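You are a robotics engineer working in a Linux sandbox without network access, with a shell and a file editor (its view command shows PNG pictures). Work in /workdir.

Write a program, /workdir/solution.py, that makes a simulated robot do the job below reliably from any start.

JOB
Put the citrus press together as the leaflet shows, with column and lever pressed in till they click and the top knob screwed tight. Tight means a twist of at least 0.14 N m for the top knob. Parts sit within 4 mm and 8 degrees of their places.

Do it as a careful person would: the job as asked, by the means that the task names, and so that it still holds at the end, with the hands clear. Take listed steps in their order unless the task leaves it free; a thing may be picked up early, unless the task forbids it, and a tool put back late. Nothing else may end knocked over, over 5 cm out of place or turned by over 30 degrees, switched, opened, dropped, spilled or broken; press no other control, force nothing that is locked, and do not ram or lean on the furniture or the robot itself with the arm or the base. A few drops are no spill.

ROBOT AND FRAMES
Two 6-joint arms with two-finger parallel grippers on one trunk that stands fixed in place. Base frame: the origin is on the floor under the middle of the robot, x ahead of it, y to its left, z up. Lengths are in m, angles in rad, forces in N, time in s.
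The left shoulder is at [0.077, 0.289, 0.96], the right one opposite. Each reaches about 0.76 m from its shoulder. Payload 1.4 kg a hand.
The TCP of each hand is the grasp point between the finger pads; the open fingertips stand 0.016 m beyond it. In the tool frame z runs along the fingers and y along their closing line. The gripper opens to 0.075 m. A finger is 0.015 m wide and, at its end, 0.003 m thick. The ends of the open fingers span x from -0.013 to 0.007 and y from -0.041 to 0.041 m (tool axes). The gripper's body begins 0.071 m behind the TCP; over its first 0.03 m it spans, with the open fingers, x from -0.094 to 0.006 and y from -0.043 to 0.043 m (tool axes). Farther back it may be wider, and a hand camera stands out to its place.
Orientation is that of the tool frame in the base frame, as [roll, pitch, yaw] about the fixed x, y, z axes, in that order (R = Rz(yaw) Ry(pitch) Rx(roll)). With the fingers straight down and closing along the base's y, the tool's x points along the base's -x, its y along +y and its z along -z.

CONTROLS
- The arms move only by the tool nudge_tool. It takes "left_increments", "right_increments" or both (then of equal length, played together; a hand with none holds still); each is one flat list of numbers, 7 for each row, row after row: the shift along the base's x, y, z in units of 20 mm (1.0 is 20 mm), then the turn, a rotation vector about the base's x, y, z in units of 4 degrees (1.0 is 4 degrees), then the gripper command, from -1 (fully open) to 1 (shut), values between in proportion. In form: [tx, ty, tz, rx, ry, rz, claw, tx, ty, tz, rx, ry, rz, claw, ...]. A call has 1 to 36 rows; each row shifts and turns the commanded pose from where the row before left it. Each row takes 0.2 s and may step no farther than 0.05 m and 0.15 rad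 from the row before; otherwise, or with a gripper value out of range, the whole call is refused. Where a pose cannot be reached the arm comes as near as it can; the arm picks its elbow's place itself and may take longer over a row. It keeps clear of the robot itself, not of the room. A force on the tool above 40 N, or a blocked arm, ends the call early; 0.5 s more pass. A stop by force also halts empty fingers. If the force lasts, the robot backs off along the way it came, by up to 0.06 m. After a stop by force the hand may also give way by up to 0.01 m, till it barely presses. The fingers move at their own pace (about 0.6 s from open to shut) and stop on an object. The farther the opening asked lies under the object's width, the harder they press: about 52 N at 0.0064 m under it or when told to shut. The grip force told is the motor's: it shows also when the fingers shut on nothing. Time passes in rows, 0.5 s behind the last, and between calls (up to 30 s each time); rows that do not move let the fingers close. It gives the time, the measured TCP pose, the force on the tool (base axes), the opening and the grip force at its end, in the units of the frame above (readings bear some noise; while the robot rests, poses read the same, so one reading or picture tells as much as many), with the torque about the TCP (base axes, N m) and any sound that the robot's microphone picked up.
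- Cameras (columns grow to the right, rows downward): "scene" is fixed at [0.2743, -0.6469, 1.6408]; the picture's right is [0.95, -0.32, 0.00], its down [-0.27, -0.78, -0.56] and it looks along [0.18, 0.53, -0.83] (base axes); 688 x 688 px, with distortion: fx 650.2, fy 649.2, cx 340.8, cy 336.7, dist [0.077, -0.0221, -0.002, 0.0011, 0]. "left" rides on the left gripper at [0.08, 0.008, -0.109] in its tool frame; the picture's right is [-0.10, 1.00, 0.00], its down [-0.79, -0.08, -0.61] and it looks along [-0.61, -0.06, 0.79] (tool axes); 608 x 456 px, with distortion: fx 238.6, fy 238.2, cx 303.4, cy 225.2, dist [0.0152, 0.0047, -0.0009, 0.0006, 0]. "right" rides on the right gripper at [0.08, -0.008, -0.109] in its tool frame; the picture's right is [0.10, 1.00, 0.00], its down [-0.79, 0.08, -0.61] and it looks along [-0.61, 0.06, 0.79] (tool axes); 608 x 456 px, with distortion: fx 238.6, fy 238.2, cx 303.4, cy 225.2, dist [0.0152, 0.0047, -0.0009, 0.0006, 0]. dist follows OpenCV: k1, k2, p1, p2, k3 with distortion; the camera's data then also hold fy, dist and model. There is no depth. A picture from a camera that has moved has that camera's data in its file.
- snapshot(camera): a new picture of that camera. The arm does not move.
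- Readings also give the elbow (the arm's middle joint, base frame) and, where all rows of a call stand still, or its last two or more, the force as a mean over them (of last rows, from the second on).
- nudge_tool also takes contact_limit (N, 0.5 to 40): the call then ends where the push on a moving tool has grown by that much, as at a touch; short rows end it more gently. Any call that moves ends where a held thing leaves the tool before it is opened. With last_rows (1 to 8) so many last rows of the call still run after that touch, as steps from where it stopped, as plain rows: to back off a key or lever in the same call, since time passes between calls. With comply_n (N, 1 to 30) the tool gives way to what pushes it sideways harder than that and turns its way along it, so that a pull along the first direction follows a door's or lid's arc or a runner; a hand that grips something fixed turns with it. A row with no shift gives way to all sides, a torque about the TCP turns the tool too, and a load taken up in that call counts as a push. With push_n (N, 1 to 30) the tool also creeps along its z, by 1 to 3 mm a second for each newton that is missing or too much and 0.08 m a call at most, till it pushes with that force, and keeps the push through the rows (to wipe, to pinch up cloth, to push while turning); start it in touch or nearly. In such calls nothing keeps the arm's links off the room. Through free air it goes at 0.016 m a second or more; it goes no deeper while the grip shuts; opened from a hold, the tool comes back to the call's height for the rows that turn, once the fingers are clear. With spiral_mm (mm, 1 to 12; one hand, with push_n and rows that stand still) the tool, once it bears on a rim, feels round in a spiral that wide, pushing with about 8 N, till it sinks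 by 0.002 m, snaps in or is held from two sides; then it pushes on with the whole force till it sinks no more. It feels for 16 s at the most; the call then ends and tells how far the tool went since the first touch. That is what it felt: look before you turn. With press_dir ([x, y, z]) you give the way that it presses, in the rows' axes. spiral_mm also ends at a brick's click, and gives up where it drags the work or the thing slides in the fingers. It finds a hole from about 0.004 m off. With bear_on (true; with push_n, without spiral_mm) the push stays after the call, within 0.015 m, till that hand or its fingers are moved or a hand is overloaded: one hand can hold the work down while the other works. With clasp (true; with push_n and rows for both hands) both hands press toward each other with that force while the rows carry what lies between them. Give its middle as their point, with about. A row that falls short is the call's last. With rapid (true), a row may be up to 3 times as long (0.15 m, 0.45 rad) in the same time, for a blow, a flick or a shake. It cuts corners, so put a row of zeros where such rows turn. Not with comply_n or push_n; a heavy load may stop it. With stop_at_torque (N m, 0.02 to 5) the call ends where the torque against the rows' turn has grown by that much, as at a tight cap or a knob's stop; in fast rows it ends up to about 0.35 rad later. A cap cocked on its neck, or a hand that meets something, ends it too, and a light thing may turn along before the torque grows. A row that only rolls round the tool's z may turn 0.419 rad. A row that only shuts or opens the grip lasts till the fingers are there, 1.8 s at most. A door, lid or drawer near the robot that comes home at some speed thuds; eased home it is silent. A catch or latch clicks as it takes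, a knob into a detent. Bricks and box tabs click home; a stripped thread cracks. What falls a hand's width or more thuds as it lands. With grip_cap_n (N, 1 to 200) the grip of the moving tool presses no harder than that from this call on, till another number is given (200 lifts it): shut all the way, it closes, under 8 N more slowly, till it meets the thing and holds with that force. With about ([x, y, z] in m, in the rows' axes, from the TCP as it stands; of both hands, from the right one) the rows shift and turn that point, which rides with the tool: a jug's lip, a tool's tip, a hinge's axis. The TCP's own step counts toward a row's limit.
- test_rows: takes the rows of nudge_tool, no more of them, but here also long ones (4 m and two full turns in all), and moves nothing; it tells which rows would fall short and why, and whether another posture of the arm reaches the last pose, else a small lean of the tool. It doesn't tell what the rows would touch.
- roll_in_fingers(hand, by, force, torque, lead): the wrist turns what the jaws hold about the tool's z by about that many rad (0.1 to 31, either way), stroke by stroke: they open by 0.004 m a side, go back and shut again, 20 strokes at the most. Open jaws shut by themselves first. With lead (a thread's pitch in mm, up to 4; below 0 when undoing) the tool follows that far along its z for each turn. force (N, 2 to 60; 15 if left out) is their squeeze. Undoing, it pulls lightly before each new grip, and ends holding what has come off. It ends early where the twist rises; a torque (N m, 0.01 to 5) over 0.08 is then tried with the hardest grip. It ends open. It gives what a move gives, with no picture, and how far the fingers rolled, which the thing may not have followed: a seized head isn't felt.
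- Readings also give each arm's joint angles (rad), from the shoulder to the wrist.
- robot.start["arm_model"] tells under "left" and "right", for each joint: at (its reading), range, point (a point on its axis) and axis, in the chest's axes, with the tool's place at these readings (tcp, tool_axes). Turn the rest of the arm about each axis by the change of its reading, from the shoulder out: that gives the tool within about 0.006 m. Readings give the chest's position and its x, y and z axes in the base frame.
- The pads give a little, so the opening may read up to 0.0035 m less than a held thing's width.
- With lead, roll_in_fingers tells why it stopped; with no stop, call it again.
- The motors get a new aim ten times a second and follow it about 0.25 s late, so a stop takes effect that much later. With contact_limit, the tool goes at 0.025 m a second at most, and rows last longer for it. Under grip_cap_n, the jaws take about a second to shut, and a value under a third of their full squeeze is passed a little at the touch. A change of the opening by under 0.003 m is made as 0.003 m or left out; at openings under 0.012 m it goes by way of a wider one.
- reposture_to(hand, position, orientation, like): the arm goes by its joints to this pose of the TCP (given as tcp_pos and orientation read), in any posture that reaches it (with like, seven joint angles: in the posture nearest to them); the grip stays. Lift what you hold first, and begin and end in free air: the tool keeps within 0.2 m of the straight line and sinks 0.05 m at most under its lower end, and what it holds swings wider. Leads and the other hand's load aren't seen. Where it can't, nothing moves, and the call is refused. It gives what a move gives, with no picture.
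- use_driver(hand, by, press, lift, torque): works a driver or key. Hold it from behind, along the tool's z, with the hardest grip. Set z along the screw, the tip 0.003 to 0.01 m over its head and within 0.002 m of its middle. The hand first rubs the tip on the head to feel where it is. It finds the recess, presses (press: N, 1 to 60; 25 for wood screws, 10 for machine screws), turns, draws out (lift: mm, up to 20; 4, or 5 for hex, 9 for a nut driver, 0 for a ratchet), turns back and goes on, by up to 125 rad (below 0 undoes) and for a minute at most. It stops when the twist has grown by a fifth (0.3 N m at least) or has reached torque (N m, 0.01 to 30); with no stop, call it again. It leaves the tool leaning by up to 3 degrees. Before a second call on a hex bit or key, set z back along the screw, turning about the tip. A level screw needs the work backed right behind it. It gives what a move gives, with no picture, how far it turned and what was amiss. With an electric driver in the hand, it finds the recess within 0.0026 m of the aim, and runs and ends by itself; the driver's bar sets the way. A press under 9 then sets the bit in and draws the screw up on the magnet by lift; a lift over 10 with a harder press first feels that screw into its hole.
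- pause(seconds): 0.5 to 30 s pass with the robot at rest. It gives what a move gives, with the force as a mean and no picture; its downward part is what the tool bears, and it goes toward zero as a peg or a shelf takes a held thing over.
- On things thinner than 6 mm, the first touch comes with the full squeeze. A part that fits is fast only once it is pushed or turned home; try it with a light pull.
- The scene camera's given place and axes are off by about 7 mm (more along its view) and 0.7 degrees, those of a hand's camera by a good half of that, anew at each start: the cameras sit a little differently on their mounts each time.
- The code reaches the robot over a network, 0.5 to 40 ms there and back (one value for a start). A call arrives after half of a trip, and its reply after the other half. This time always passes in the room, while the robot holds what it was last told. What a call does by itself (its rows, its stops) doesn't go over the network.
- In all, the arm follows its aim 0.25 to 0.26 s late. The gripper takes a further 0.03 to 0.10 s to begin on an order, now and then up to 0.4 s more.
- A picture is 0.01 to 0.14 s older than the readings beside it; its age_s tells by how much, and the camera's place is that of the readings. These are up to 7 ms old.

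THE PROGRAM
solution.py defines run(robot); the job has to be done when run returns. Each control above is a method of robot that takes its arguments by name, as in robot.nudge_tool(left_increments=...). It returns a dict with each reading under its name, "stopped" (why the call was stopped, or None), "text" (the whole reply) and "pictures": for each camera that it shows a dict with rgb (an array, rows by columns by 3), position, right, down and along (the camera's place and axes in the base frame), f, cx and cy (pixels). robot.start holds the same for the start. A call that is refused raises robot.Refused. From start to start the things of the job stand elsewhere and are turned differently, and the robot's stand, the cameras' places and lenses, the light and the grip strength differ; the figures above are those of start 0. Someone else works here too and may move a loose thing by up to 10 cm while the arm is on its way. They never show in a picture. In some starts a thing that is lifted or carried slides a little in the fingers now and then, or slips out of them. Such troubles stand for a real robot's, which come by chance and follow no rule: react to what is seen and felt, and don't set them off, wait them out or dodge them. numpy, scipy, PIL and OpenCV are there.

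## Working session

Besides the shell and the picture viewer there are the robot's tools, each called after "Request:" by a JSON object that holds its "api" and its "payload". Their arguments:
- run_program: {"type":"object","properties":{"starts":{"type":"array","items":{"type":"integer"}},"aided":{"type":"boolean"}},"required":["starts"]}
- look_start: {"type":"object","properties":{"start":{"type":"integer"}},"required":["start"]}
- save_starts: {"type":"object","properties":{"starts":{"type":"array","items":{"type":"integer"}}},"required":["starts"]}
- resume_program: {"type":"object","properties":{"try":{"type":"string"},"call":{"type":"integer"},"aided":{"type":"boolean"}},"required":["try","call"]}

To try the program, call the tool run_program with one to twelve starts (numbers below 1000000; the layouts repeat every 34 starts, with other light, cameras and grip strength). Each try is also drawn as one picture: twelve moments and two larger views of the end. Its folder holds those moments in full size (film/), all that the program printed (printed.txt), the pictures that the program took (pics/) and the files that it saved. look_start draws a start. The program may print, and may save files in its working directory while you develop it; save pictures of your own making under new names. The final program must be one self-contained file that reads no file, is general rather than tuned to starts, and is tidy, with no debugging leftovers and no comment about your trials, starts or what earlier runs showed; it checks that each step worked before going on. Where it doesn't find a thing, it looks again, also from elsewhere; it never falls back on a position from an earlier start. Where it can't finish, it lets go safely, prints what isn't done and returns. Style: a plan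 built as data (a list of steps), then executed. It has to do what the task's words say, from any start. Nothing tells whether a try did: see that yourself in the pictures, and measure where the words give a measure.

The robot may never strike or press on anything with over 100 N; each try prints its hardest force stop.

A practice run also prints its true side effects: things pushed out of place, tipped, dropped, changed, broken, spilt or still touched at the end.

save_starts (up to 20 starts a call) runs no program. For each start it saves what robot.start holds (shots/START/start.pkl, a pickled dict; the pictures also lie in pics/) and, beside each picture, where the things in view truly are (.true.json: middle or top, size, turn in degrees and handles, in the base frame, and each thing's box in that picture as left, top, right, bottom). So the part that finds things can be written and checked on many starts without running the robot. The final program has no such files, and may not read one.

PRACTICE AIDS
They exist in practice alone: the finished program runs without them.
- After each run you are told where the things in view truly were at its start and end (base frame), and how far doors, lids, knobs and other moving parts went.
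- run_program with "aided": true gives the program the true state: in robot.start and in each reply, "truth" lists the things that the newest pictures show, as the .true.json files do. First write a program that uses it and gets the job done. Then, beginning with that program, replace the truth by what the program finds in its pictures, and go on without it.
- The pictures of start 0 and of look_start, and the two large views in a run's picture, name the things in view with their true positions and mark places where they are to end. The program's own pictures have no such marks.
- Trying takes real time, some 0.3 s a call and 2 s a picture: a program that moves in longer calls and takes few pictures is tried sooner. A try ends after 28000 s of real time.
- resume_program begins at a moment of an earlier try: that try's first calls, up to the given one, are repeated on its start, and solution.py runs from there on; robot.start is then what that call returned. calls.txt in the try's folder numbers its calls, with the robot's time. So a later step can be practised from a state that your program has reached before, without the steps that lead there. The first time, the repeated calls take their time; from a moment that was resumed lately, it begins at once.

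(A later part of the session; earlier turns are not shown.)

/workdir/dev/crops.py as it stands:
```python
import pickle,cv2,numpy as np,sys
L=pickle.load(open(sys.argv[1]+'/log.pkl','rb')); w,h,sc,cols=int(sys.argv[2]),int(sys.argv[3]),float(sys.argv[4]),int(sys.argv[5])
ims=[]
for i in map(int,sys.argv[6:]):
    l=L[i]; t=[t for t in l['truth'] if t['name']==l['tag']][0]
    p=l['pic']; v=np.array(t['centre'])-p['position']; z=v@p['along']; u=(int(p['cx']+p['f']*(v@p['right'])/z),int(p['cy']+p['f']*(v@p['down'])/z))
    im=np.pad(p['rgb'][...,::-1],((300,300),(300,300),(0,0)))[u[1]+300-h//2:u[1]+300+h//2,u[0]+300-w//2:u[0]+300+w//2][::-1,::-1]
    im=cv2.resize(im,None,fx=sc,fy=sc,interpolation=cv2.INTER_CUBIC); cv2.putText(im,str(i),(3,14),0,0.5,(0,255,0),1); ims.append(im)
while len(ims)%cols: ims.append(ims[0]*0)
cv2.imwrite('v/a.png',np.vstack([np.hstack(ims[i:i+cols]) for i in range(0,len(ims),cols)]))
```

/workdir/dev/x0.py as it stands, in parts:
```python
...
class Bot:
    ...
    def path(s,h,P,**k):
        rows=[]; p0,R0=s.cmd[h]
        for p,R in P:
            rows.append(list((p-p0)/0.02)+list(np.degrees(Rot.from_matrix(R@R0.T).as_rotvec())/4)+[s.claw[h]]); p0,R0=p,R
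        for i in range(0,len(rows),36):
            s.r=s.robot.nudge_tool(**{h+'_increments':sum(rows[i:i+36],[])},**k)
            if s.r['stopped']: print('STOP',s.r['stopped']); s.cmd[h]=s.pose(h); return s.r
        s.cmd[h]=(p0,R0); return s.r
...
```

View /workdir/v/a.png

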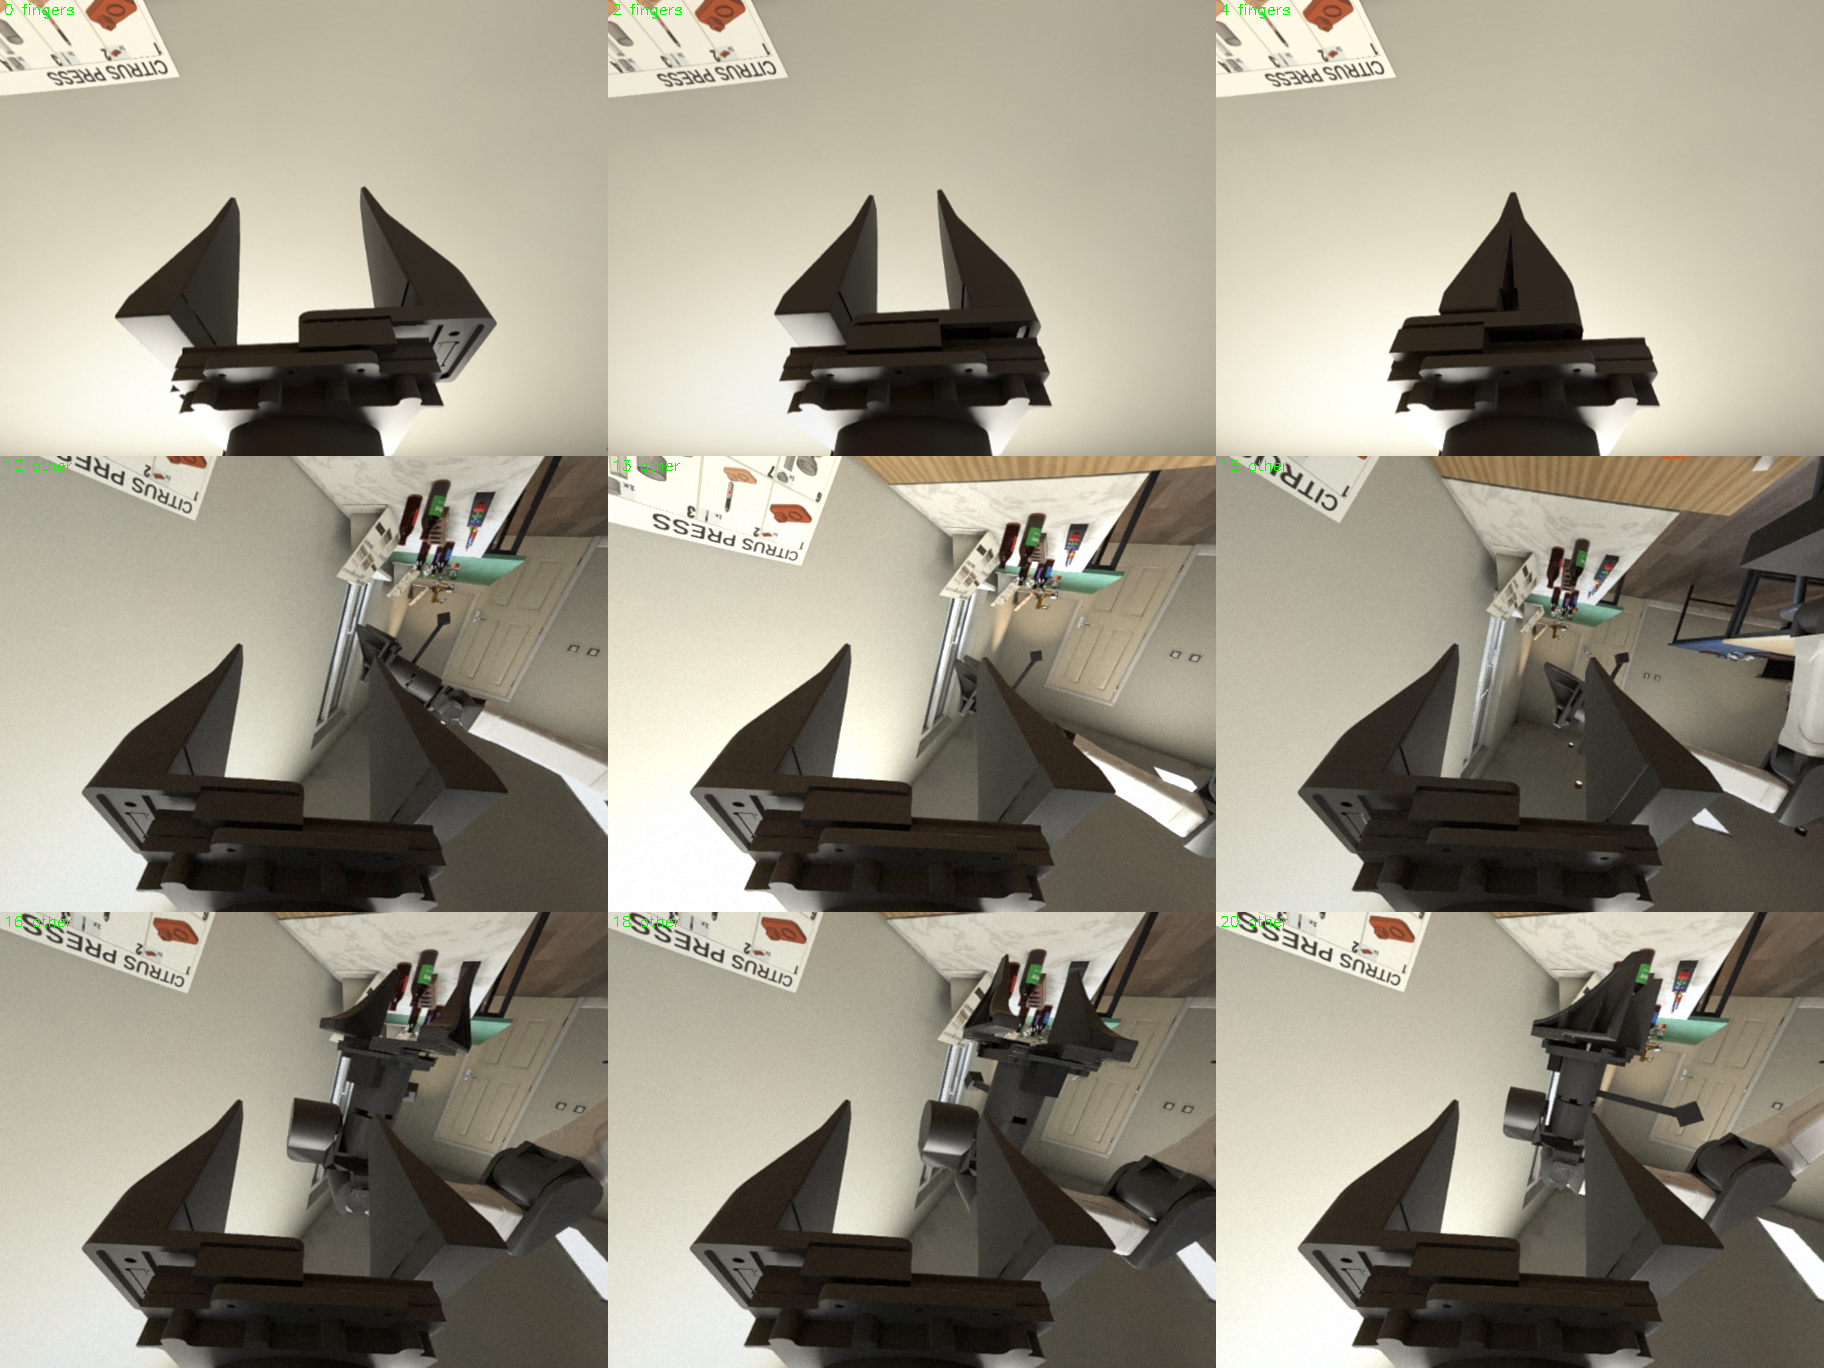

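```bash
cd /workdir; python3 dev/crops.py runs/006_start3 220 150 2.2 4 60 61 62 63 64 65 71 72 77 78 79 80; cp v/a.png v/b.png;  python3 dev/crops.py runs/006_start3 170 140 2.2 5 50 51 52 53 54 55 56 57 58 59 28 29 30 74 75 66 67 68 36 76; python3 -c "
import pickle,numpy as np
from scipy.spatial.transform import Rotation as Rot
np.set_printoptions(precision=3,suppress=True)
for i in range(8):
  s=pickle.load(open(f'shots/{i}/start.pkl','rb'))
  for h in ('left','right'):
    p=s['pictures'][h]; R=Rot.from_euler('xyz',s[h+'_orientation']).as_matrix()
    print(i,h,p['f'],p['cx'],p['cy'],R.T@(p['position']-s[h+'_tcp_pos']),R.T@p['along'],R.T@p['right'])
"
```

```text
0 left 238.6 303.4 225.2 [ 0.081  0.007 -0.109] [-0.609 -0.06   0.791] [-0.098  0.995 -0.001]
0 right 238.6 303.4 225.2 [ 0.08  -0.008 -0.109] [-0.609  0.06   0.791] [ 0.097  0.995 -0.001]
1 left 238.6 303.4 225.2 [ 0.08   0.007 -0.109] [-0.61 -0.06  0.79] [-0.097  0.995  0.001]
1 right 238.6 303.4 225.2 [ 0.08  -0.008 -0.109] [-0.611  0.059  0.79 ] [0.098 0.995 0.001]
2 left 238.6 303.4 225.2 [ 0.08   0.009 -0.109] [-0.609 -0.059  0.791] [-0.097  0.995  0.   ]
2 right 238.6 303.4 225.2 [ 0.08  -0.008 -0.109] [-0.608  0.061  0.791] [ 0.098  0.995 -0.001]
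3 left 238.6 303.4 225.2 [ 0.08   0.007 -0.11 ] [-0.611 -0.058  0.79 ] [-0.095  0.995 -0.   ]
3 right 238.6 303.4 225.2 [ 0.08  -0.008 -0.109] [-0.611  0.061  0.79 ] [0.1   0.995 0.001]
4 left 238.6 303.4 225.2 [ 0.081  0.009 -0.11 ] [-0.608 -0.06   0.791] [-0.097  0.995  0.   ]
4 right 238.6 303.4 225.2 [ 0.08  -0.008 -0.109] [-0.609  0.058  0.791] [0.098 0.995 0.002]
5 left 238.6 303.4 225.2 [ 0.079  0.009 -0.108] [-0.608 -0.06   0.792] [-0.099  0.995 -0.001]
5 right 238.6 303.4 225.2 [ 0.08  -0.008 -0.109] [-0.609  0.058  0.791] [ 0.095  0.995 -0.   ]
6 left 238.6 303.4 225.2 [ 0.079  0.008 -0.109] [-0.609 -0.058  0.791] [-0.096  0.995 -0.001]
6 right 238.6 303.4 225.2 [ 0.08  -0.008 -0.109] [-0.609  0.06   0.791] [0.098 0.995 0.   ]
7 left 238.6 303.4 225.2 [ 0.08   0.007 -0.109] [-0.61 -0.06  0.79] [-0.097  0.995  0.001]
7 right 238.6 303.4 225.2 [ 0.08  -0.008 -0.109] [-0.609  0.06   0.791] [ 0.097  0.995 -0.001]
```

View /workdir/v/b.png

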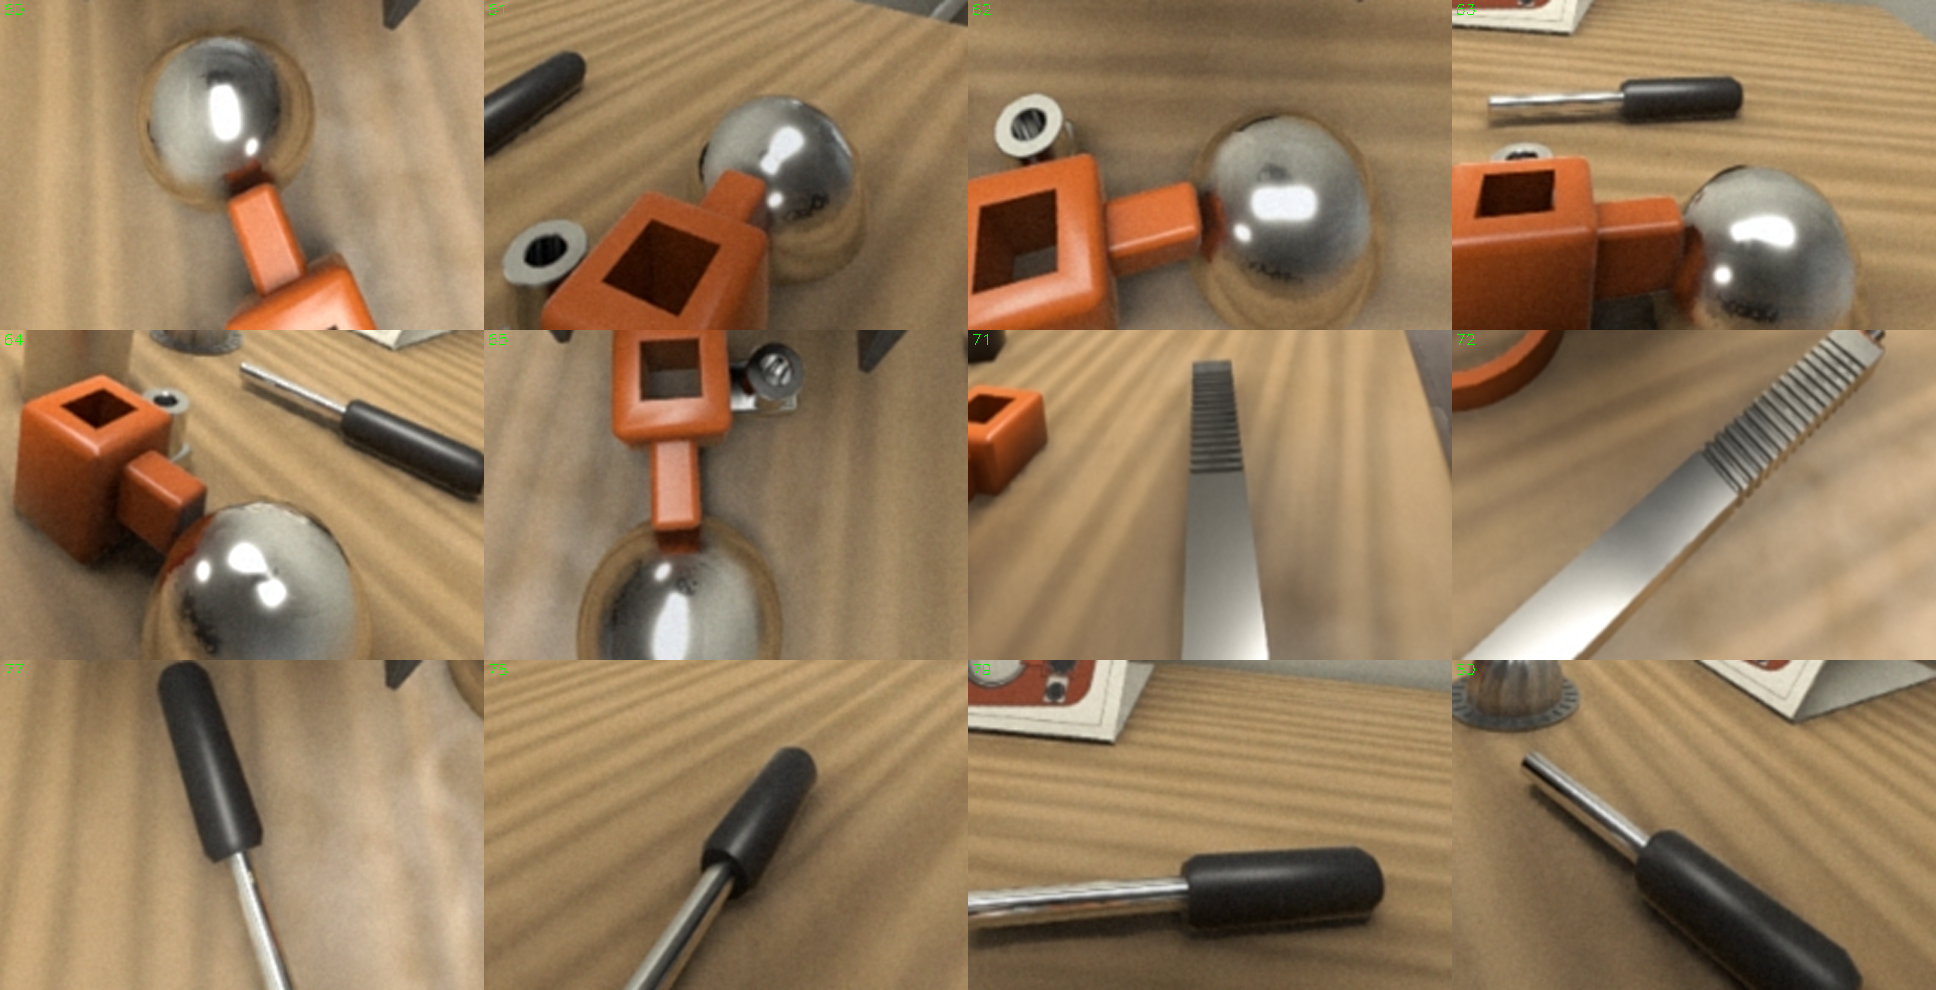

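View /workdir/v/a.png

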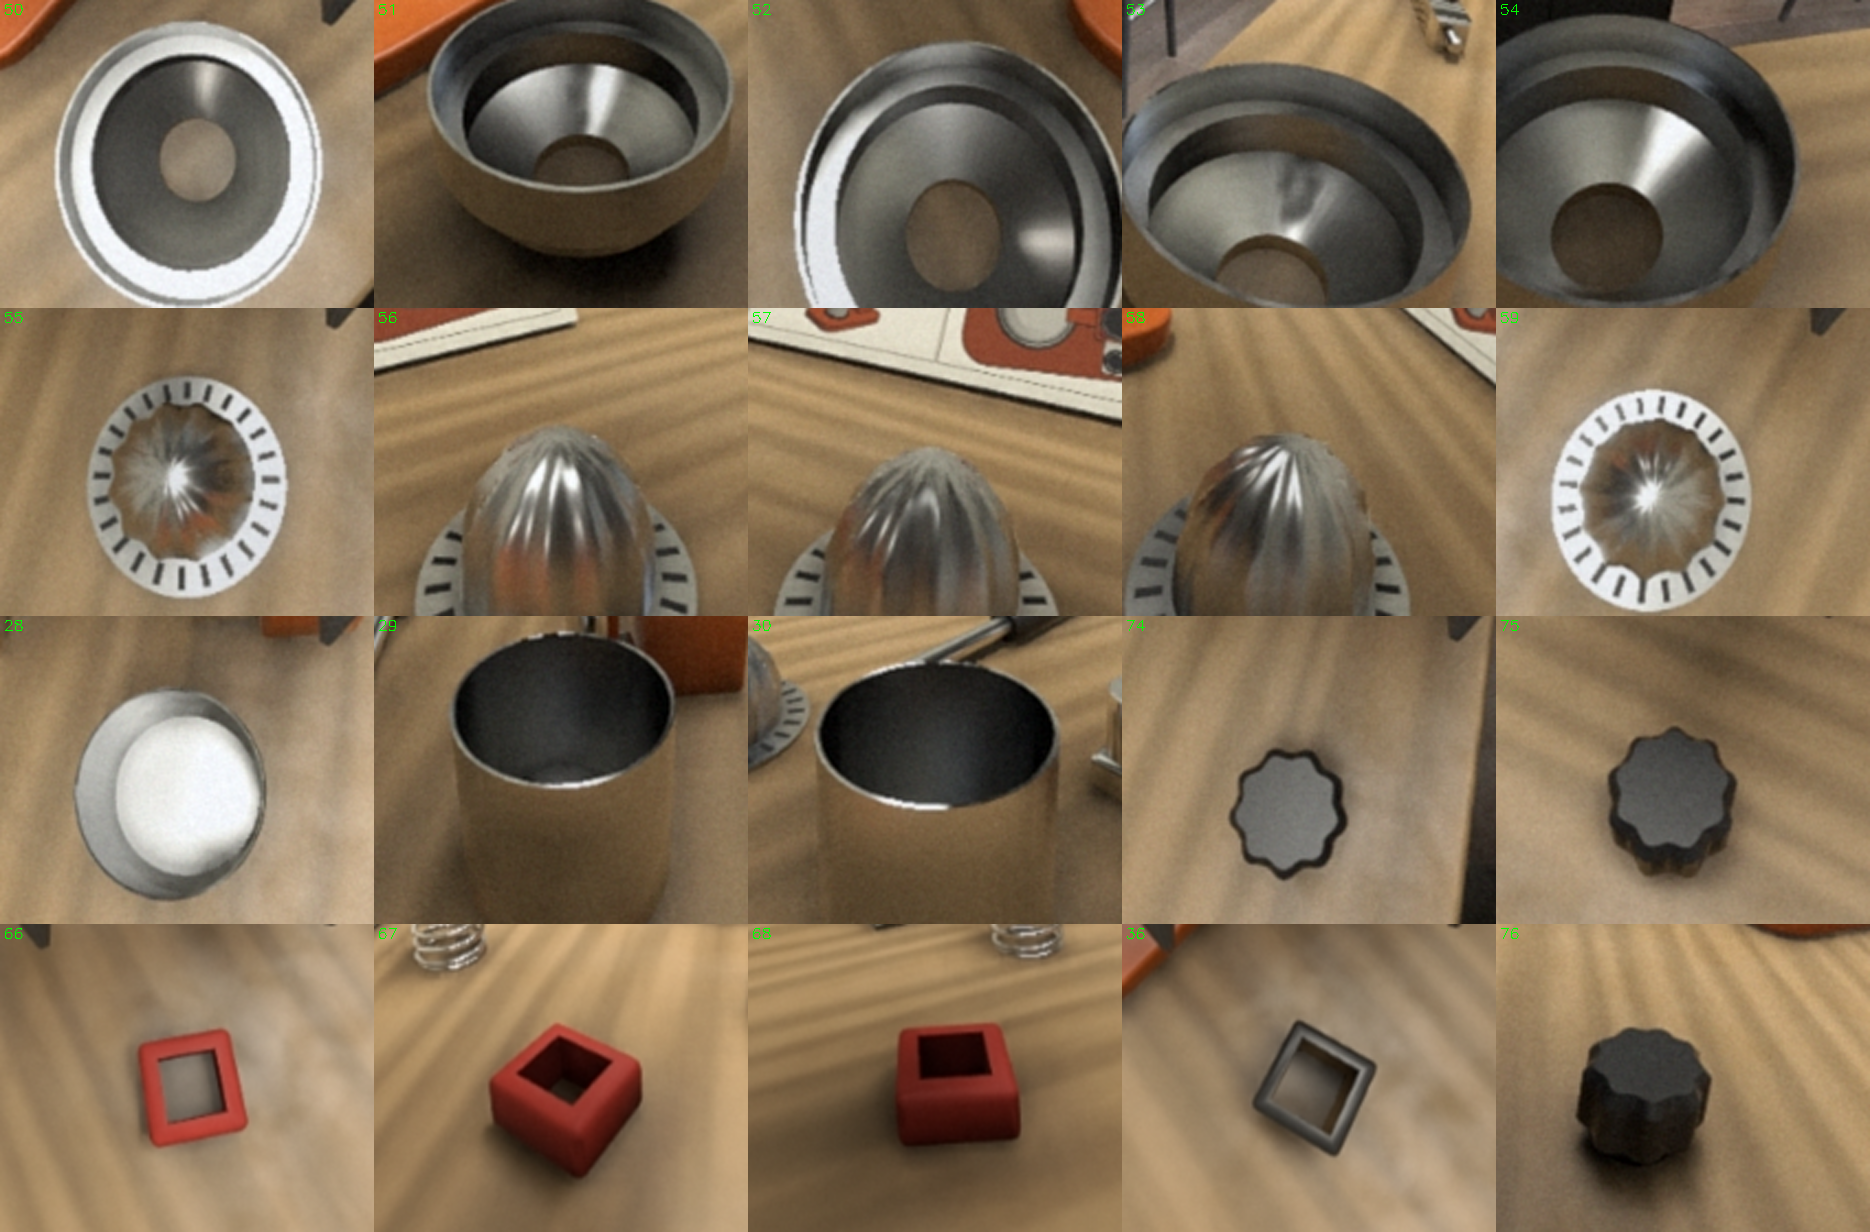

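```bash
cd /workdir; mkdir -p src; cat > src/a_geom.py <<'E'
import itertools

import cv2
import numpy as np
from scipy.spatial.transform import Rotation

MM = 1e-3
DEG = np.pi / 180
UP = np.array([0.0, 0.0, 1.0])
HANDS = ("left", "right")


# ---------------------------------------------------------------- poses

def spin(vector):
    return cv2.Rodrigues(np.asarray(vector, float))[0]


def turn_of(matrix):
    return Rotation.from_matrix(matrix).as_rotvec()


def pose(place=(0, 0, 0), axes=None):
    out = np.eye(4)
    out[:3, 3] = place
    if axes is not None:
        out[:3, :3] = axes
    return out


def rot_x(angle):
    return pose(axes=spin((angle, 0, 0)))


def rot_y(angle):
    return pose(axes=spin((0, angle, 0)))


def rot_z(angle):
    return pose(axes=spin((0, 0, angle)))


def shift(x=0.0, y=0.0, z=0.0):
    return pose((x, y, z))


def inv(T):
    return pose(-T[:3, :3].T @ T[:3, 3], T[:3, :3].T)


def carry(T, points):
    return np.asarray(points) @ T[:3, :3].T + T[:3, 3]


def nudged(T, twist):
    """T shifted by twist[:3] and turned about its own origin by twist[3:], both in the outer axes."""
    return pose(T[:3, 3] + twist[:3], spin(twist[3:]) @ T[:3, :3])


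def twist_between(A, B):
    return np.r_[B[:3, 3] - A[:3, 3], turn_of(B[:3, :3] @ A[:3, :3].T)]


def gap(A, B):
    twist = twist_between(A, B)
    return np.linalg.norm(twist[:3]), np.linalg.norm(twist[3:])


def heading(T):
    return np.arctan2(T[1, 0], T[0, 0])


def wrap(angle):
    return (angle + np.pi) % (2 * np.pi) - np.pi


def skew(v):
    return np.array([[0, -v[2], v[1]], [v[2], 0, -v[0]], [-v[1], v[0], 0]])


def unit(v):
    return v / (np.linalg.norm(v, axis=-1, keepdims=True) + 1e-15)


# ---------------------------------------------------------------- meshes (built in mm)

def oblong(half_x, half_y, radius, z, x=0.0, y=0.0, facets=3):
    quarter = np.linspace(0, np.pi / 2, facets + 1)
    ring = [(x + sx * (half_x - radius) + radius * np.cos(a), y + sy * (half_y - radius) + radius * np.sin(a), z)
            for k, (sx, sy) in enumerate(((1, 1), (-1, 1), (-1, -1), (1, -1))) for a in quarter + k * np.pi / 2]
    return np.array(ring)


def lathe(profile, x=0.0, y=0.0, facets=36):
    a = np.arange(facets) * 2 * np.pi / facets
    return [np.c_[x + r * np.cos(a), y + r * np.sin(a), np.full(facets, float(z))] for r, z in profile]


def bevelled(half_x, half_y, radius, low, high, bevel, x=0.0, y=0.0, facets=3, foot=None):
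    """The rings of a block's outer wall, from the bottom up, with rounded upper and lower edges."""
    foot = bevel if foot is None else foot
    a = np.array([0, 0.5, 1]) * np.pi / 2
    steps = [(foot * (1 - np.sin(t)), low + foot * (1 - np.cos(t))) for t in a] if foot else [(0, low)]
    steps += [(bevel * (1 - np.cos(t)), high - bevel * (1 - np.sin(t))) for t in a]
    return [oblong(half_x - d, half_y - d, max(radius - d, 0.3), z, x, y, facets) for d, z in steps]


def capped(rings):
    return [0 * rings[0] + rings[0].mean(0)] + rings + [0 * rings[-1] + rings[-1].mean(0)]


def sleeve(half, bore, radius, low, high, bevel, foot=None):
    hole = [oblong(bore, bore, 0, z) for z in (high, low)]
    return hole[1:] + bevelled(half, half, radius, low, high, bevel, foot=foot) + hole


class Mesh:
    """Closed surfaces, each lofted through a list of rings."""

    def __init__(self, *lofts):
        points, faces = [], []
        for rings in lofts:
            n, first = len(rings[0]), sum(map(len, points))
            k = np.arange(n)
            for i in range(len(rings) - 1):
                a, b = first + i * n + k, first + i * n + (k + 1) % n
                faces += [np.c_[a, b, b + n], np.c_[a, b + n, a + n]]
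            points += list(rings)
        self.points = np.vstack(points) * MM
        _, index, back = np.unique(np.round(self.points, 7) + 0.0, axis=0, return_index=True, return_inverse=True)
        faces = index[back.ravel()][np.vstack(faces)]
        corners = self.points[faces]
        normals = np.cross(corners[:, 1] - corners[:, 0], corners[:, 2] - corners[:, 0])
        area = np.linalg.norm(normals, axis=1)
        keep = area > 1e-11
        self.faces, self.normals, self.area = faces[keep], unit(normals[keep]), area[keep] / 2
        sides = np.sort(self.faces[:, [0, 1, 1, 2, 2, 0]].reshape(-1, 2), axis=1)
        order = np.lexsort(sides.T)
        twin = np.flatnonzero((sides[order][1:] == sides[order][:-1]).all(1))
        beside = np.c_[order[twin], order[twin + 1]] // 3
        bend = (self.normals[beside[:, 0]] * self.normals[beside[:, 1]]).sum(1)
        bent = bend < 0.99995
        self.edges, self.beside, self.crease = sides[order[twin]][bent], beside[bent], bend[bent] < 0.62
        self.low, self.high = self.points.min(0), self.points.max(0)
        self.centre = (self.low + self.high) / 2
        self.radius = np.linalg.norm(self.points - self.centre, axis=1).max()

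    def facing(self, eye):
        return ((eye - self.points[self.faces[:, 0]]) * self.normals).sum(1) > 0

    def contour(self, eye):
        """The edges that draw a line as seen from the eye: outlines and sharp creases."""
        front = self.facing(eye)[self.beside]
        return self.edges[(front[:, 0] != front[:, 1]) | (front[:, 0] & self.crease)]

    def hides(self, eye, points, slack=0.6 * MM):
        """Which of the points lie behind this mesh as seen from the eye."""
        rays = points - eye
        length = np.linalg.norm(rays, axis=1)
        rays = rays / length[:, None]
        near = np.linalg.norm(np.cross(rays, self.centre - eye), axis=1) < self.radius
        hidden = np.zeros(len(points), bool)
        front = self.facing(eye)
        if near.any() and front.any():
            corners = self.points[self.faces[front]] - eye
            inside = np.ones((near.sum(), front.sum()), bool)
            for i in range(3):
                inside &= rays[near] @ unit(np.cross(corners[:, i], corners[:, (i + 1) % 3])).T < -1e-7
            ray, face = np.nonzero(inside)
            ray, normals = np.flatnonzero(near)[ray], self.normals[front][face]
            reach = (corners[face, 0] * normals).sum(1) / (rays[ray] * normals).sum(1)
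            hidden[ray[(reach > 0) & (reach < length[ray] - slack)]] = True
        return hidden
E
cat > dev/cadm.py <<'E'
import sys; sys.path.insert(0,'/workdir/src')
from a_geom import *
P0=dict(
 base=dict(hx=65,y0=-155,y1=35,rc=30,h=16,bev=2,foot=2,bh=20,bore=10.6,brc=2,top=45,bb=2,floor=12,cy=-80,ro=33,ri=29.5,rh=19),
 ring=dict(half=19,bore=10.7,rc=2,h=27,bev=2,foot=2,cy=-80,ro=41,ri=33.5,rl=0.01,rh=18,nw=8,nl=2,nh=18),
 head=dict(half=20,bore=10.7,rc=2,h=45,bev=2.5,foot=2.5,cy=-80,nw=7,nl=15,nh=38,ny=-50,r0=36,r1=35,r2=30,r3=21,r4=10,dh=42,hx=35,hy=0.01,ho=10,hi=5.5,hh=38,hl=16,fx=45,fy=12,fl=1),
 spacer=dict(half=15,bore=10.7,rc=1.5,h=40,bev=1.5,foot=1.5),
 buffer=dict(half=17,bore=10.7,rc=2.5,h=16,bev=2.5,foot=2.5),
 cup=dict(ro=28,ri=26.8,h=52,fl=2,rb=27.5),
 funnel=dict(ro=39.5,ri=37.8,h=42,led=32,rl=30,zc=24,rs=12,zs=6,zo=28,rn=32,zn=20,rb=14,zb=6),
 strainer=dict(ro=35.5,t=2.5,r0=24.5,r1=23.5,r2=19,r3=10,h=41),
 knob=dict(r=17,h=24,bev=2,zl=6,rn=10),
 spring=dict(ro=18,ri=16,h=48),
 column=dict(half=10,c0=1.5,cz=1.5,top=200,tz=204,th=7,rs=4,h=216),
 lever=dict(rp=5,lp=72,rg=11,c=3,h=142,ct=5,cb=3,cz=5),
)
def lofts(n,p):
    globals().update({'_'+k:v for k,v in p.items()})
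    if n=='base':
        return [capped(bevelled(_hx,(_y1-_y0)/2,_rc,0,_h,_bev,y=(_y1+_y0)/2,facets=6,foot=_foot)),
          [oblong(_bore,_bore,0,_h+.01)]+bevelled(_bh,_bh,_brc,_h+.01,_top,_bb,foot=0)+[oblong(_bore,_bore,0,z) for z in (_top,_h+.01)],
          lathe([(_ri,_h+.01),(_ro,_h+.01),(_ro,_rh),(_ri,_rh),(_ri,_h+.01)],y=_cy)]
    if n=='ring':
        return [sleeve(_half,_bore,_rc,0,_h,_bev,_foot),lathe([(_ri,_rl),(_ro,_rl),(_ro,_rh),(_ri,_rh),(_ri,_rl)],y=_cy),capped(bevelled(_nw,14,1,_nl,_nh,1,y=-29,foot=0))]
    if n=='head':
        return [sleeve(_half,_bore,_rc,0,_h,_bev,_foot),capped(bevelled(_nw,(-15-_ny)/2,2,_nl,_nh,2,y=(-15+_ny)/2)),
          lathe([(0,0),(_r0,0),(_r1,_dh*.25),(_r2,_dh*.55),(_r3,_dh*.8),(_r4,_dh*.95),(0,_dh)],y=_cy),
          lathe([(0,_hl),(_ho,_hl),(_ho,_hh),(_hi,_hh),(_hi,_hl+1),(0,_hl+1)],x=_hx,y=_hy,facets=24),
          capped(bevelled((_fx-18)/2,_fy,1,_fl,_hl,1,x=(_fx+18)/2))]
    if n in('spacer','buffer'): return [sleeve(_half,_bore,_rc,0,_h,_bev,_foot)]
    if n=='cup': return [lathe([(0,0),(_rb,0),(_ro,_h),(_ri,_h),(_ri-_ro+_rb,_fl),(0,_fl)])]
    if n=='funnel': return [lathe([(_rs,0),(_rb,0),(_rb,_zb),(_rn,_zn),(_ro,_zo),(_ro,_h),(_ri,_h),(_ri,_led),(_rl,_led),(_rl,_zc),(_rs,_zs),(_rs,0)])]
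    if n=='strainer': return [lathe([(0,0),(_ro,0),(_ro,_t),(_r0,_t),(_r1,13),(_r2,25),(_r3,36),(0,_h)])]
    if n=='knob': return [lathe([(0,0),(_rn,0),(_rn,_zl),(_r,_zl),(_r,_h-_bev),(_r-_bev,_h),(0,_h)])]
    if n=='spring': return [lathe([(_ri,0),(_ro,0),(_ro,_h),(_ri,_h),(_ri,0)])]
    if n=='column': return [capped([oblong(a,a,0,z,facets=1) for a,z in((_half-_c0,0),(_half,_cz),(_half,_top),(_th,_tz))]),lathe([(0,_tz+.01),(_rs,_tz+.01),(_rs,_h),(0,_h)],facets=16)]
    if n=='lever': return [lathe([(0,0),(_rp,0),(_rp,_lp),(_rg-_cb,_lp),(_rg,_lp+_c),(_rg,_h-_cz),(_rg-_ct,_h),(0,_h)],facets=24)]
NAME={'press base':'base','ring arm':'ring','press head':'head','square spacer':'spacer','rubber buffer':'buffer','juice cup':'cup','juice funnel':'funnel','strainer cone':'strainer','top knob':'knob','return spring':'spring','square column':'column','press lever':'lever'}
CEN={'base':(0,-60,22.5),'ring':(0,-51,13.5),'head':(5,-48.5,22.5),'column':(0,0,108),'lever':(0,0,71)}
def truepose(t,flip=1):
    n=NAME[t['name']]; c=np.array(CEN.get(n,(0,0,t['size'][2]*500)))*MM
    R=rot_z(t['yaw']*DEG)
    if n in('column','lever'): R=R@rot_y(-flip*np.pi/2)
    ctr=np.array(t['centre']); 
    if n not in('column','lever') and abs(t['foot_top_z'][0]-0.74)<0.0006: ctr[2]=0.74+c[2]
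    return shift(*ctr)@R@shift(*-c)
E
cat > src/b_view.py <<'E'


# ---------------------------------------------------------------- pictures

class View:
    """One picture with its lens, and the edge maps drawn from it."""

    def __init__(self, camera, picture):
        self.camera = camera
        self.rgb = np.asarray(picture["rgb"], np.float32)
        self.height, self.width = self.rgb.shape[:2]
        self.focal = np.array([picture["f"], picture.get("fy", picture["f"])])
        self.middle = np.array([picture["cx"], picture["cy"]])
        self.lens = np.asarray(picture.get("dist", np.zeros(5)), float)
        u, _, vt = np.linalg.svd(np.array([picture[k] for k in ("right", "down", "along")]).T)
        self.told = pose(picture["position"], u @ vt)
        self.pose = self.told
        self.free = np.ones((self.height, self.width), np.uint8)
        r, g, b = np.moveaxis(np.log(self.rgb + 22), 2, 0)
        chroma = cv2.GaussianBlur(np.dstack([2.2 * (r - g), 1.2 * (g - b)]), (0, 0), 0.8)
        self.tones = np.dstack([cv2.GaussianBlur(0.4 * r + 0.45 * g + 0.15 * b, (0, 0), 0.55), chroma])
        self.maps = {}

    def pixels(self, local):
        depth = np.maximum(local[..., 2], 0.01)
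        x, y = local[..., 0] / depth, local[..., 1] / depth
        k1, k2, p1, p2, k3 = self.lens
        r2 = np.minimum(x * x + y * y, 2.8 if self.camera != "scene" else 1.0)
        gain = 1 + r2 * (k1 + r2 * (k2 + r2 * k3))
        bent = np.stack([x * gain + 2 * p1 * x * y + p2 * (r2 + 2 * x * x),
                         y * gain + p1 * (r2 + 2 * y * y) + 2 * p2 * x * y], -1)
        return bent * self.focal + self.middle

    def project(self, points):
        return self.pixels(carry(inv(self.pose), points))

    def shows(self, pixels, border=3):
        u, v = np.moveaxis(np.round(np.clip(pixels, -9, 9999)).astype(int), -1, 0)
        inside = (u >= border) & (v >= border) & (u < self.width - border) & (v < self.height - border)
        return inside & (self.free[np.clip(v, 0, self.height - 1), np.clip(u, 0, self.width - 1)] > 0)

    def edge_maps(self, spread):
        """How clearly an edge runs past each pixel, for eight directions of its normal."""
        if 0 not in self.maps:
            gx, gy = (cv2.Sobel(self.tones, cv2.CV_32F, *d) / 8 for d in ((1, 0), (0, 1)))
            xx, xy, yy = (cv2.GaussianBlur((a * b).sum(2), (0, 0), 0.6) for a, b in ((gx, gx), (gx, gy), (gy, gy)))
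            size = np.sqrt((xx - yy) ** 2 + 4 * xy * xy) + 1e-9
            clear = size / (size + 0.035 ** 2) * size / (xx + yy + 1e-9)
            self.maps[0] = np.stack([
                clear * np.maximum(((xx - yy) * np.cos(a) + 2 * xy * np.sin(a)) / size, 0) ** 2
                for a in np.arange(8) * np.pi / 4]).astype(np.float32)
        if spread not in self.maps:
            disc = cv2.getStructuringElement(cv2.MORPH_ELLIPSE, (2 * spread + 1,) * 2)
            self.maps[spread] = np.stack([cv2.GaussianBlur(cv2.dilate(m, disc), (0, 0), 0.7 * spread)
                                          for m in self.maps[0]])
        return self.maps[spread]

    def trace(self, mesh, T, covers=(), spacing=3.0, masked=True):
        """Points along the lines that the mesh at pose T draws in this picture, as a Trace."""
        eye = carry(inv(T), self.pose[:3, 3])
        edges = mesh.contour(eye)
        ends = self.project(carry(T, mesh.points[edges]))
        length = np.minimum(np.linalg.norm(ends[:, 1] - ends[:, 0], axis=1), 900) + 1e-9
        total = np.cumsum(length)
        run = np.arange(spacing / 2, total[-1] if len(total) else 0, spacing)
        which = np.searchsorted(total, run)
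        part = 1 - (total[which] - run) / length[which]
        edges = edges[which]
        a, b = mesh.points[edges[:, 0]], mesh.points[edges[:, 1]]
        trace = Trace(points=a + (b - a) * part[:, None], along=unit(b - a), edges=edges, part=part)
        world = carry(T, trace.points)
        keep = carry(inv(self.pose), world)[:, 2] > 0.02
        if masked:
            keep &= self.shows(self.project(world))
        for cover, at in [(mesh, T), *covers]:
            if keep.any():
                back = inv(at)
                keep[keep] = ~cover.hides(carry(back, self.pose[:3, 3]), carry(back, world[keep]))
        return trace.only(keep)

    def place(self, trace, T):
        """A trace's points in the base frame, their pixels, edge normals, and the pixel step along the normal per m."""
        world = carry(T, trace.points)
        local = carry(inv(self.pose), world)
        pixels = self.pixels(local)
        slope = np.stack([(self.pixels(local + d) - pixels) / 1e-5 for d in self.pose[:3, :3] * 1e-5], -1)
        along = unit(np.einsum("nij,nj->ni", slope, trace.along @ T[:3, :3].T))
        normals = along[:, ::-1] * [1, -1]
        return world, pixels, normals, np.einsum("ni,nij->nj", normals, slope)

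    def strength(self, pixels, normals, spread):
        """Edge clearness under the pixels; those out of sight count as undecided."""
        bins = np.round(np.arctan2(normals[..., 1], normals[..., 0]) * 8 / np.pi).astype(int) % 8
        u, v = np.moveaxis(np.round(np.clip(pixels, 0, [self.width - 1, self.height - 1])).astype(int), -1, 0)
        return np.where(self.shows(pixels), self.edge_maps(spread)[bins, v, u], 0.15)

    def crossings(self, pixels, normals, reach):
        """The edges met along each normal: their offsets in pixels and their clearness (four for each point)."""
        steps = np.arange(-reach - 1, reach + 1.1, 0.5)
        line = pixels[:, None] + steps[:, None] * normals[:, None]
        along = (normals[:, ::-1] * [1, -1])[:, None]
        a, b, c = (cv2.remap(self.tones, (line + k * along).astype(np.float32), None, cv2.INTER_CUBIC,
                             borderMode=cv2.BORDER_REPLICATE) for k in (-1.2, 0, 1.2))
        mean = (a + b + c) / 3
        rise = np.linalg.norm(mean[:, 2:] - mean[:, :-2], axis=2)
        slant = np.linalg.norm(c - a, axis=2)[:, 2:-2] / 2.4
        left, mid, right = rise[:, :-2], rise[:, 1:-1], rise[:, 2:]
        offset = steps[2:-2] + 0.25 * (left - right) / np.minimum(left - 2 * mid + right, -1e-9)
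        clear = mid ** 2 / (mid ** 2 + 0.04 ** 2) * np.exp(-3 * (slant / (mid + 1e-6)) ** 2) * np.minimum(mid / 0.25, 1) ** 0.3
        clear *= (mid > left) & (mid >= right) & (mid > 0.015)
        best = np.argsort(-clear, axis=1)[:, :4]
        clear = np.take_along_axis(clear, best, 1)
        return np.where(clear > 0, np.take_along_axis(offset, best, 1), 0), clear


class Trace:
    def __init__(self, **columns):
        self.__dict__.update(columns)

    def __len__(self):
        return len(self.points)

    def only(self, keep):
        return Trace(**{name: column[keep] for name, column in self.__dict__.items()})


def matched(offsets, clear, width):
    """For each point the likeliest offset and its weight, for a model that is right to within the width."""
    vote = clear * np.exp(-0.5 * (offsets / width) ** 2)
    best = vote.argmax(1)[:, None]
    return np.take_along_axis(offsets, best, 1)[:, 0], vote.max(1) / (vote.sum(1) + 0.12)
E
cat > dev/lib.py <<'E'
import sys,glob,pickle
sys.path.insert(0,'/workdir/dev')
for f in sorted(glob.glob('/workdir/src/*.py')): exec(compile(open(f).read(),f,'exec'))
np.set_printoptions(precision=2,suppress=True,linewidth=170)
def draw(view,items,sc=2,crop=None):
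    im=cv2.resize(view.rgb[...,::-1].astype(np.uint8),None,fx=sc,fy=sc,interpolation=cv2.INTER_CUBIC)
    for u,col in items:
        for p in u: cv2.circle(im,tuple(np.round(((p+0.5)*sc-0.5)*4).astype(int)),2,col,-1,cv2.LINE_AA,2)
    if crop is not None:
        x0,y0,x1,y1=[int(c*sc) for c in crop]; im=np.pad(im,((900,900),(900,900),(0,0)))[y0+900:y1+900,x0+900:x1+900]
    return np.ascontiguousarray(im)
def sheet(ims,cols,name='/workdir/v/a.png'):
    H=max(i.shape[0] for i in ims); W=max(i.shape[1] for i in ims)
    ims=[np.pad(i,((0,H-i.shape[0]),(0,W-i.shape[1]),(0,0))) for i in ims]
    while len(ims)%cols: ims.append(ims[0]*0)
    cv2.imwrite(name,np.vstack([np.hstack(ims[i:i+cols]) for i in range(0,len(ims),cols)]))
def label(im,s): cv2.putText(im,str(s),(3,14),0,0.5,(0,255,0),1); return im
E
cat > dev/t1.py <<'E'
from lib import *
import cadm
L=pickle.load(open('runs/006_start3/log.pkl','rb'))
M={n:Mesh(*cadm.lofts(n,p)) for n,p in cadm.P0.items()}
print({n:len(m.faces) for n,m in M.items()})
ims=[]
for i in (25,45,60,71):
    l=L[i]; v=View(l['cam'],l['pic']); it=[]
    for t in l['truth']:
        if t['name'] in cadm.NAME:
            T=cadm.truepose(t); tr=v.trace(M[cadm.NAME[t['name']]],T)
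            if len(tr): it.append((v.place(tr,T)[1],(0,255,0)))
    ims.append(draw(v,it,1.5))
sheet(ims,2)
E
python3 dev/t1.py
```

```text
{'base': 768, 'ring': 624, 'head': 1144, 'spacer': 208, 'buffer': 208, 'cup': 288, 'funnel': 792, 'strainer': 432, 'knob': 360, 'spring': 288, 'column': 96, 'lever': 288}
```

View /workdir/v/a.png

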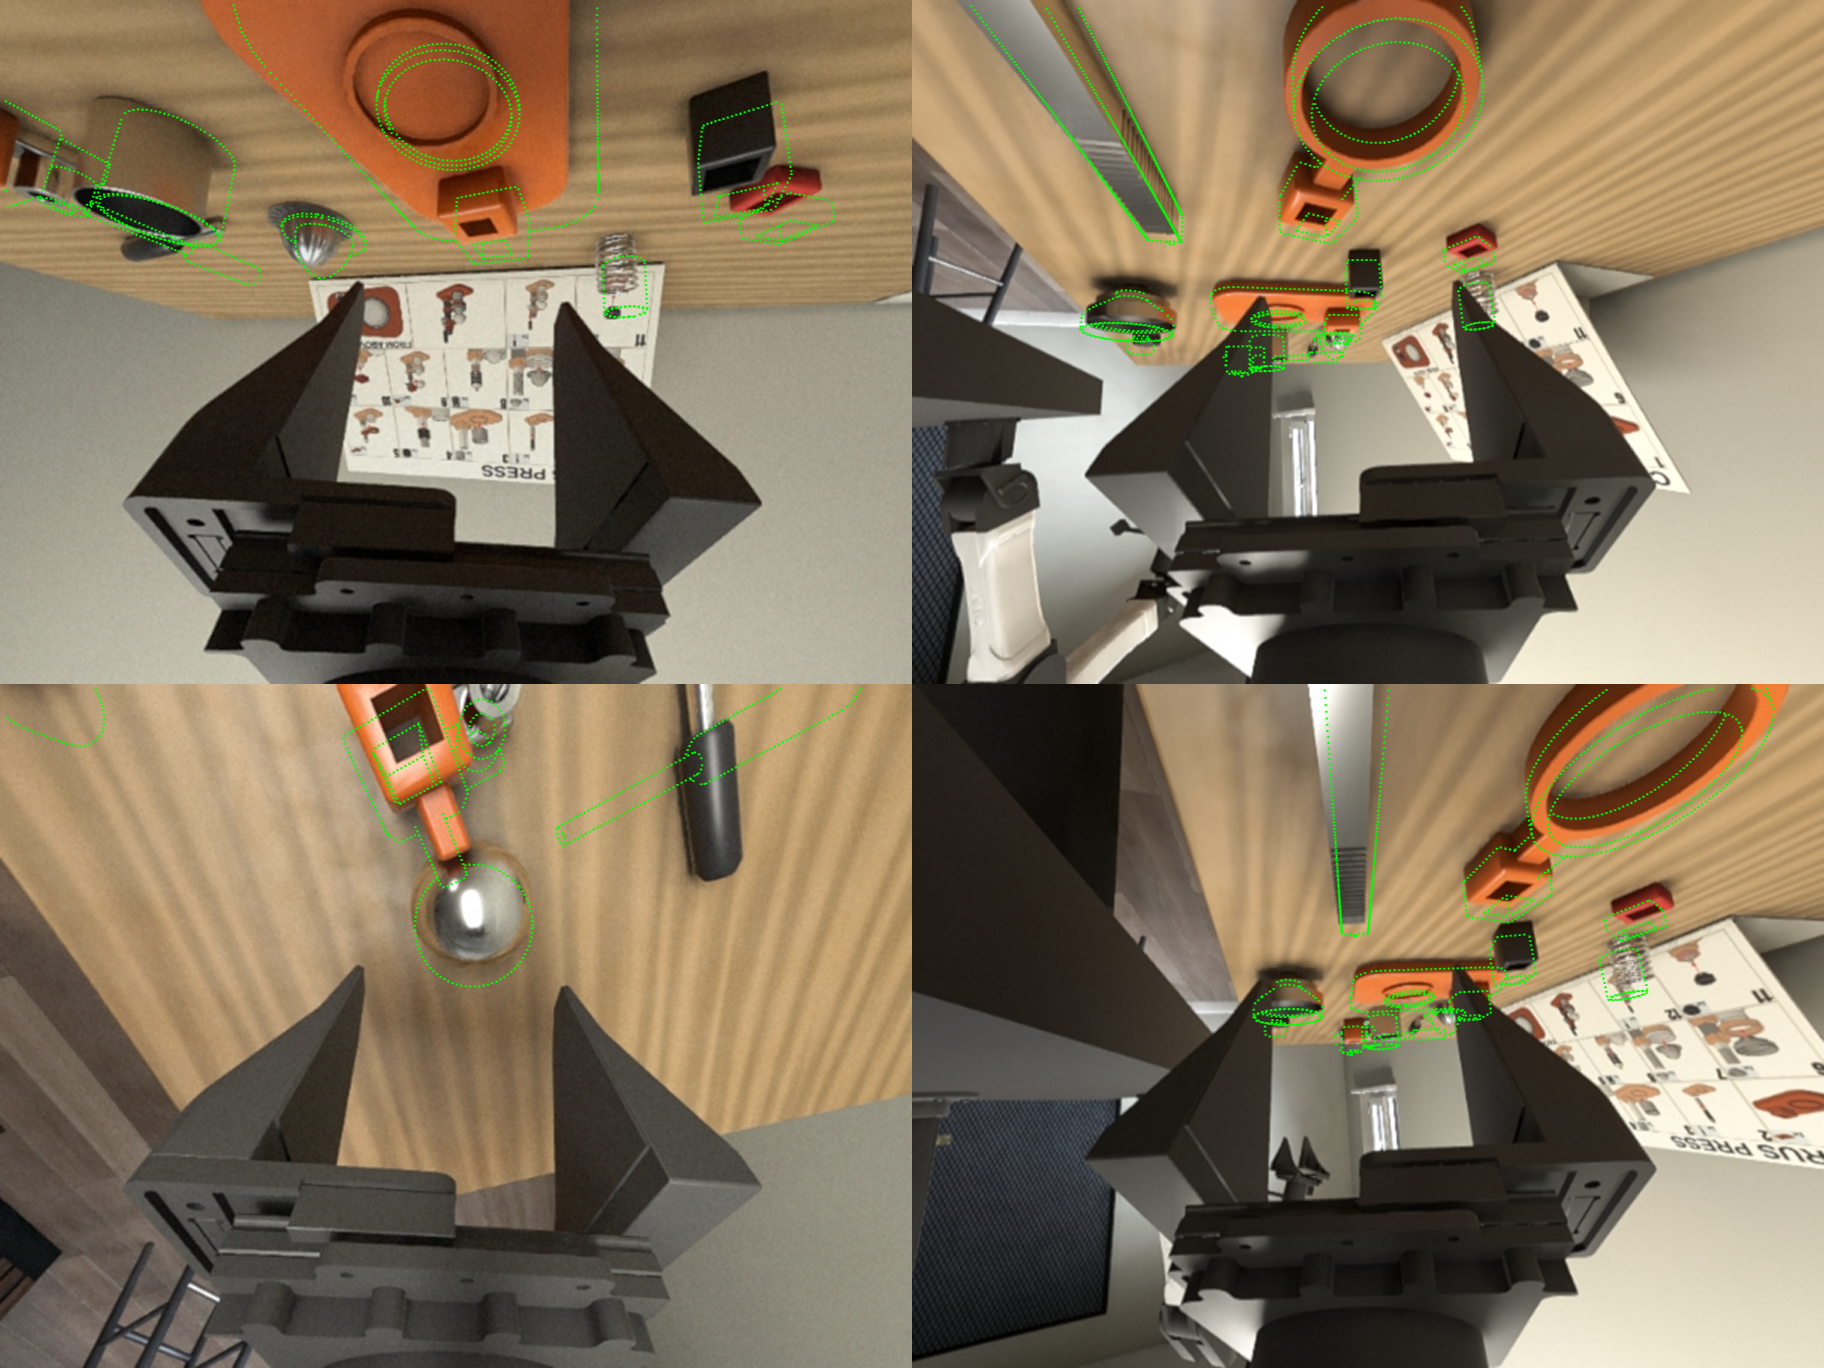

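```bash
cd /workdir; sed -i "s/    if n in('column','lever'): R=R@rot_y(-flip\*np.pi\/2)/    if n=='column': R=R@rot_y(-np.pi\/2)\n    if n=='lever': R=R@rot_x(-np.pi\/2)@rot_z(0)/" dev/cadm.py; cat > dev/t2.py <<'E'
from lib import *
L=pickle.load(open('runs/006_start19/log.pkl','rb'))
print([(l['r']['right_opening']) for l in L[6:12]])
ims=[]
for i in (6,9):
    im=(255*(L[i]['pic']['rgb'][170:400,90:520,::-1]/255.)**0.55).astype(np.uint8)
    im=cv2.resize(im,None,fx=4,fy=4,interpolation=cv2.INTER_CUBIC)
    for x in range(100,520,20): cv2.line(im,(int((x-90+.5)*4),0),(int((x-90+.5)*4),8),(0,0,255)); cv2.putText(im,str(x),(int((x-90)*4)-10,22),0,0.4,(0,0,255))
    for y in range(180,400,20): cv2.line(im,(0,int((y-170+.5)*4)),(8,int((y-170+.5)*4)),(0,0,255)); cv2.putText(im,str(y),(10,int((y-170)*4)+5),0,0.4,(0,0,255))
    ims.append(im)
sheet(ims,1)
E
python3 dev/t2.py
```

```text
[0.075, 0.056, 0.038, 0.019, 0.0, 0.075]
```

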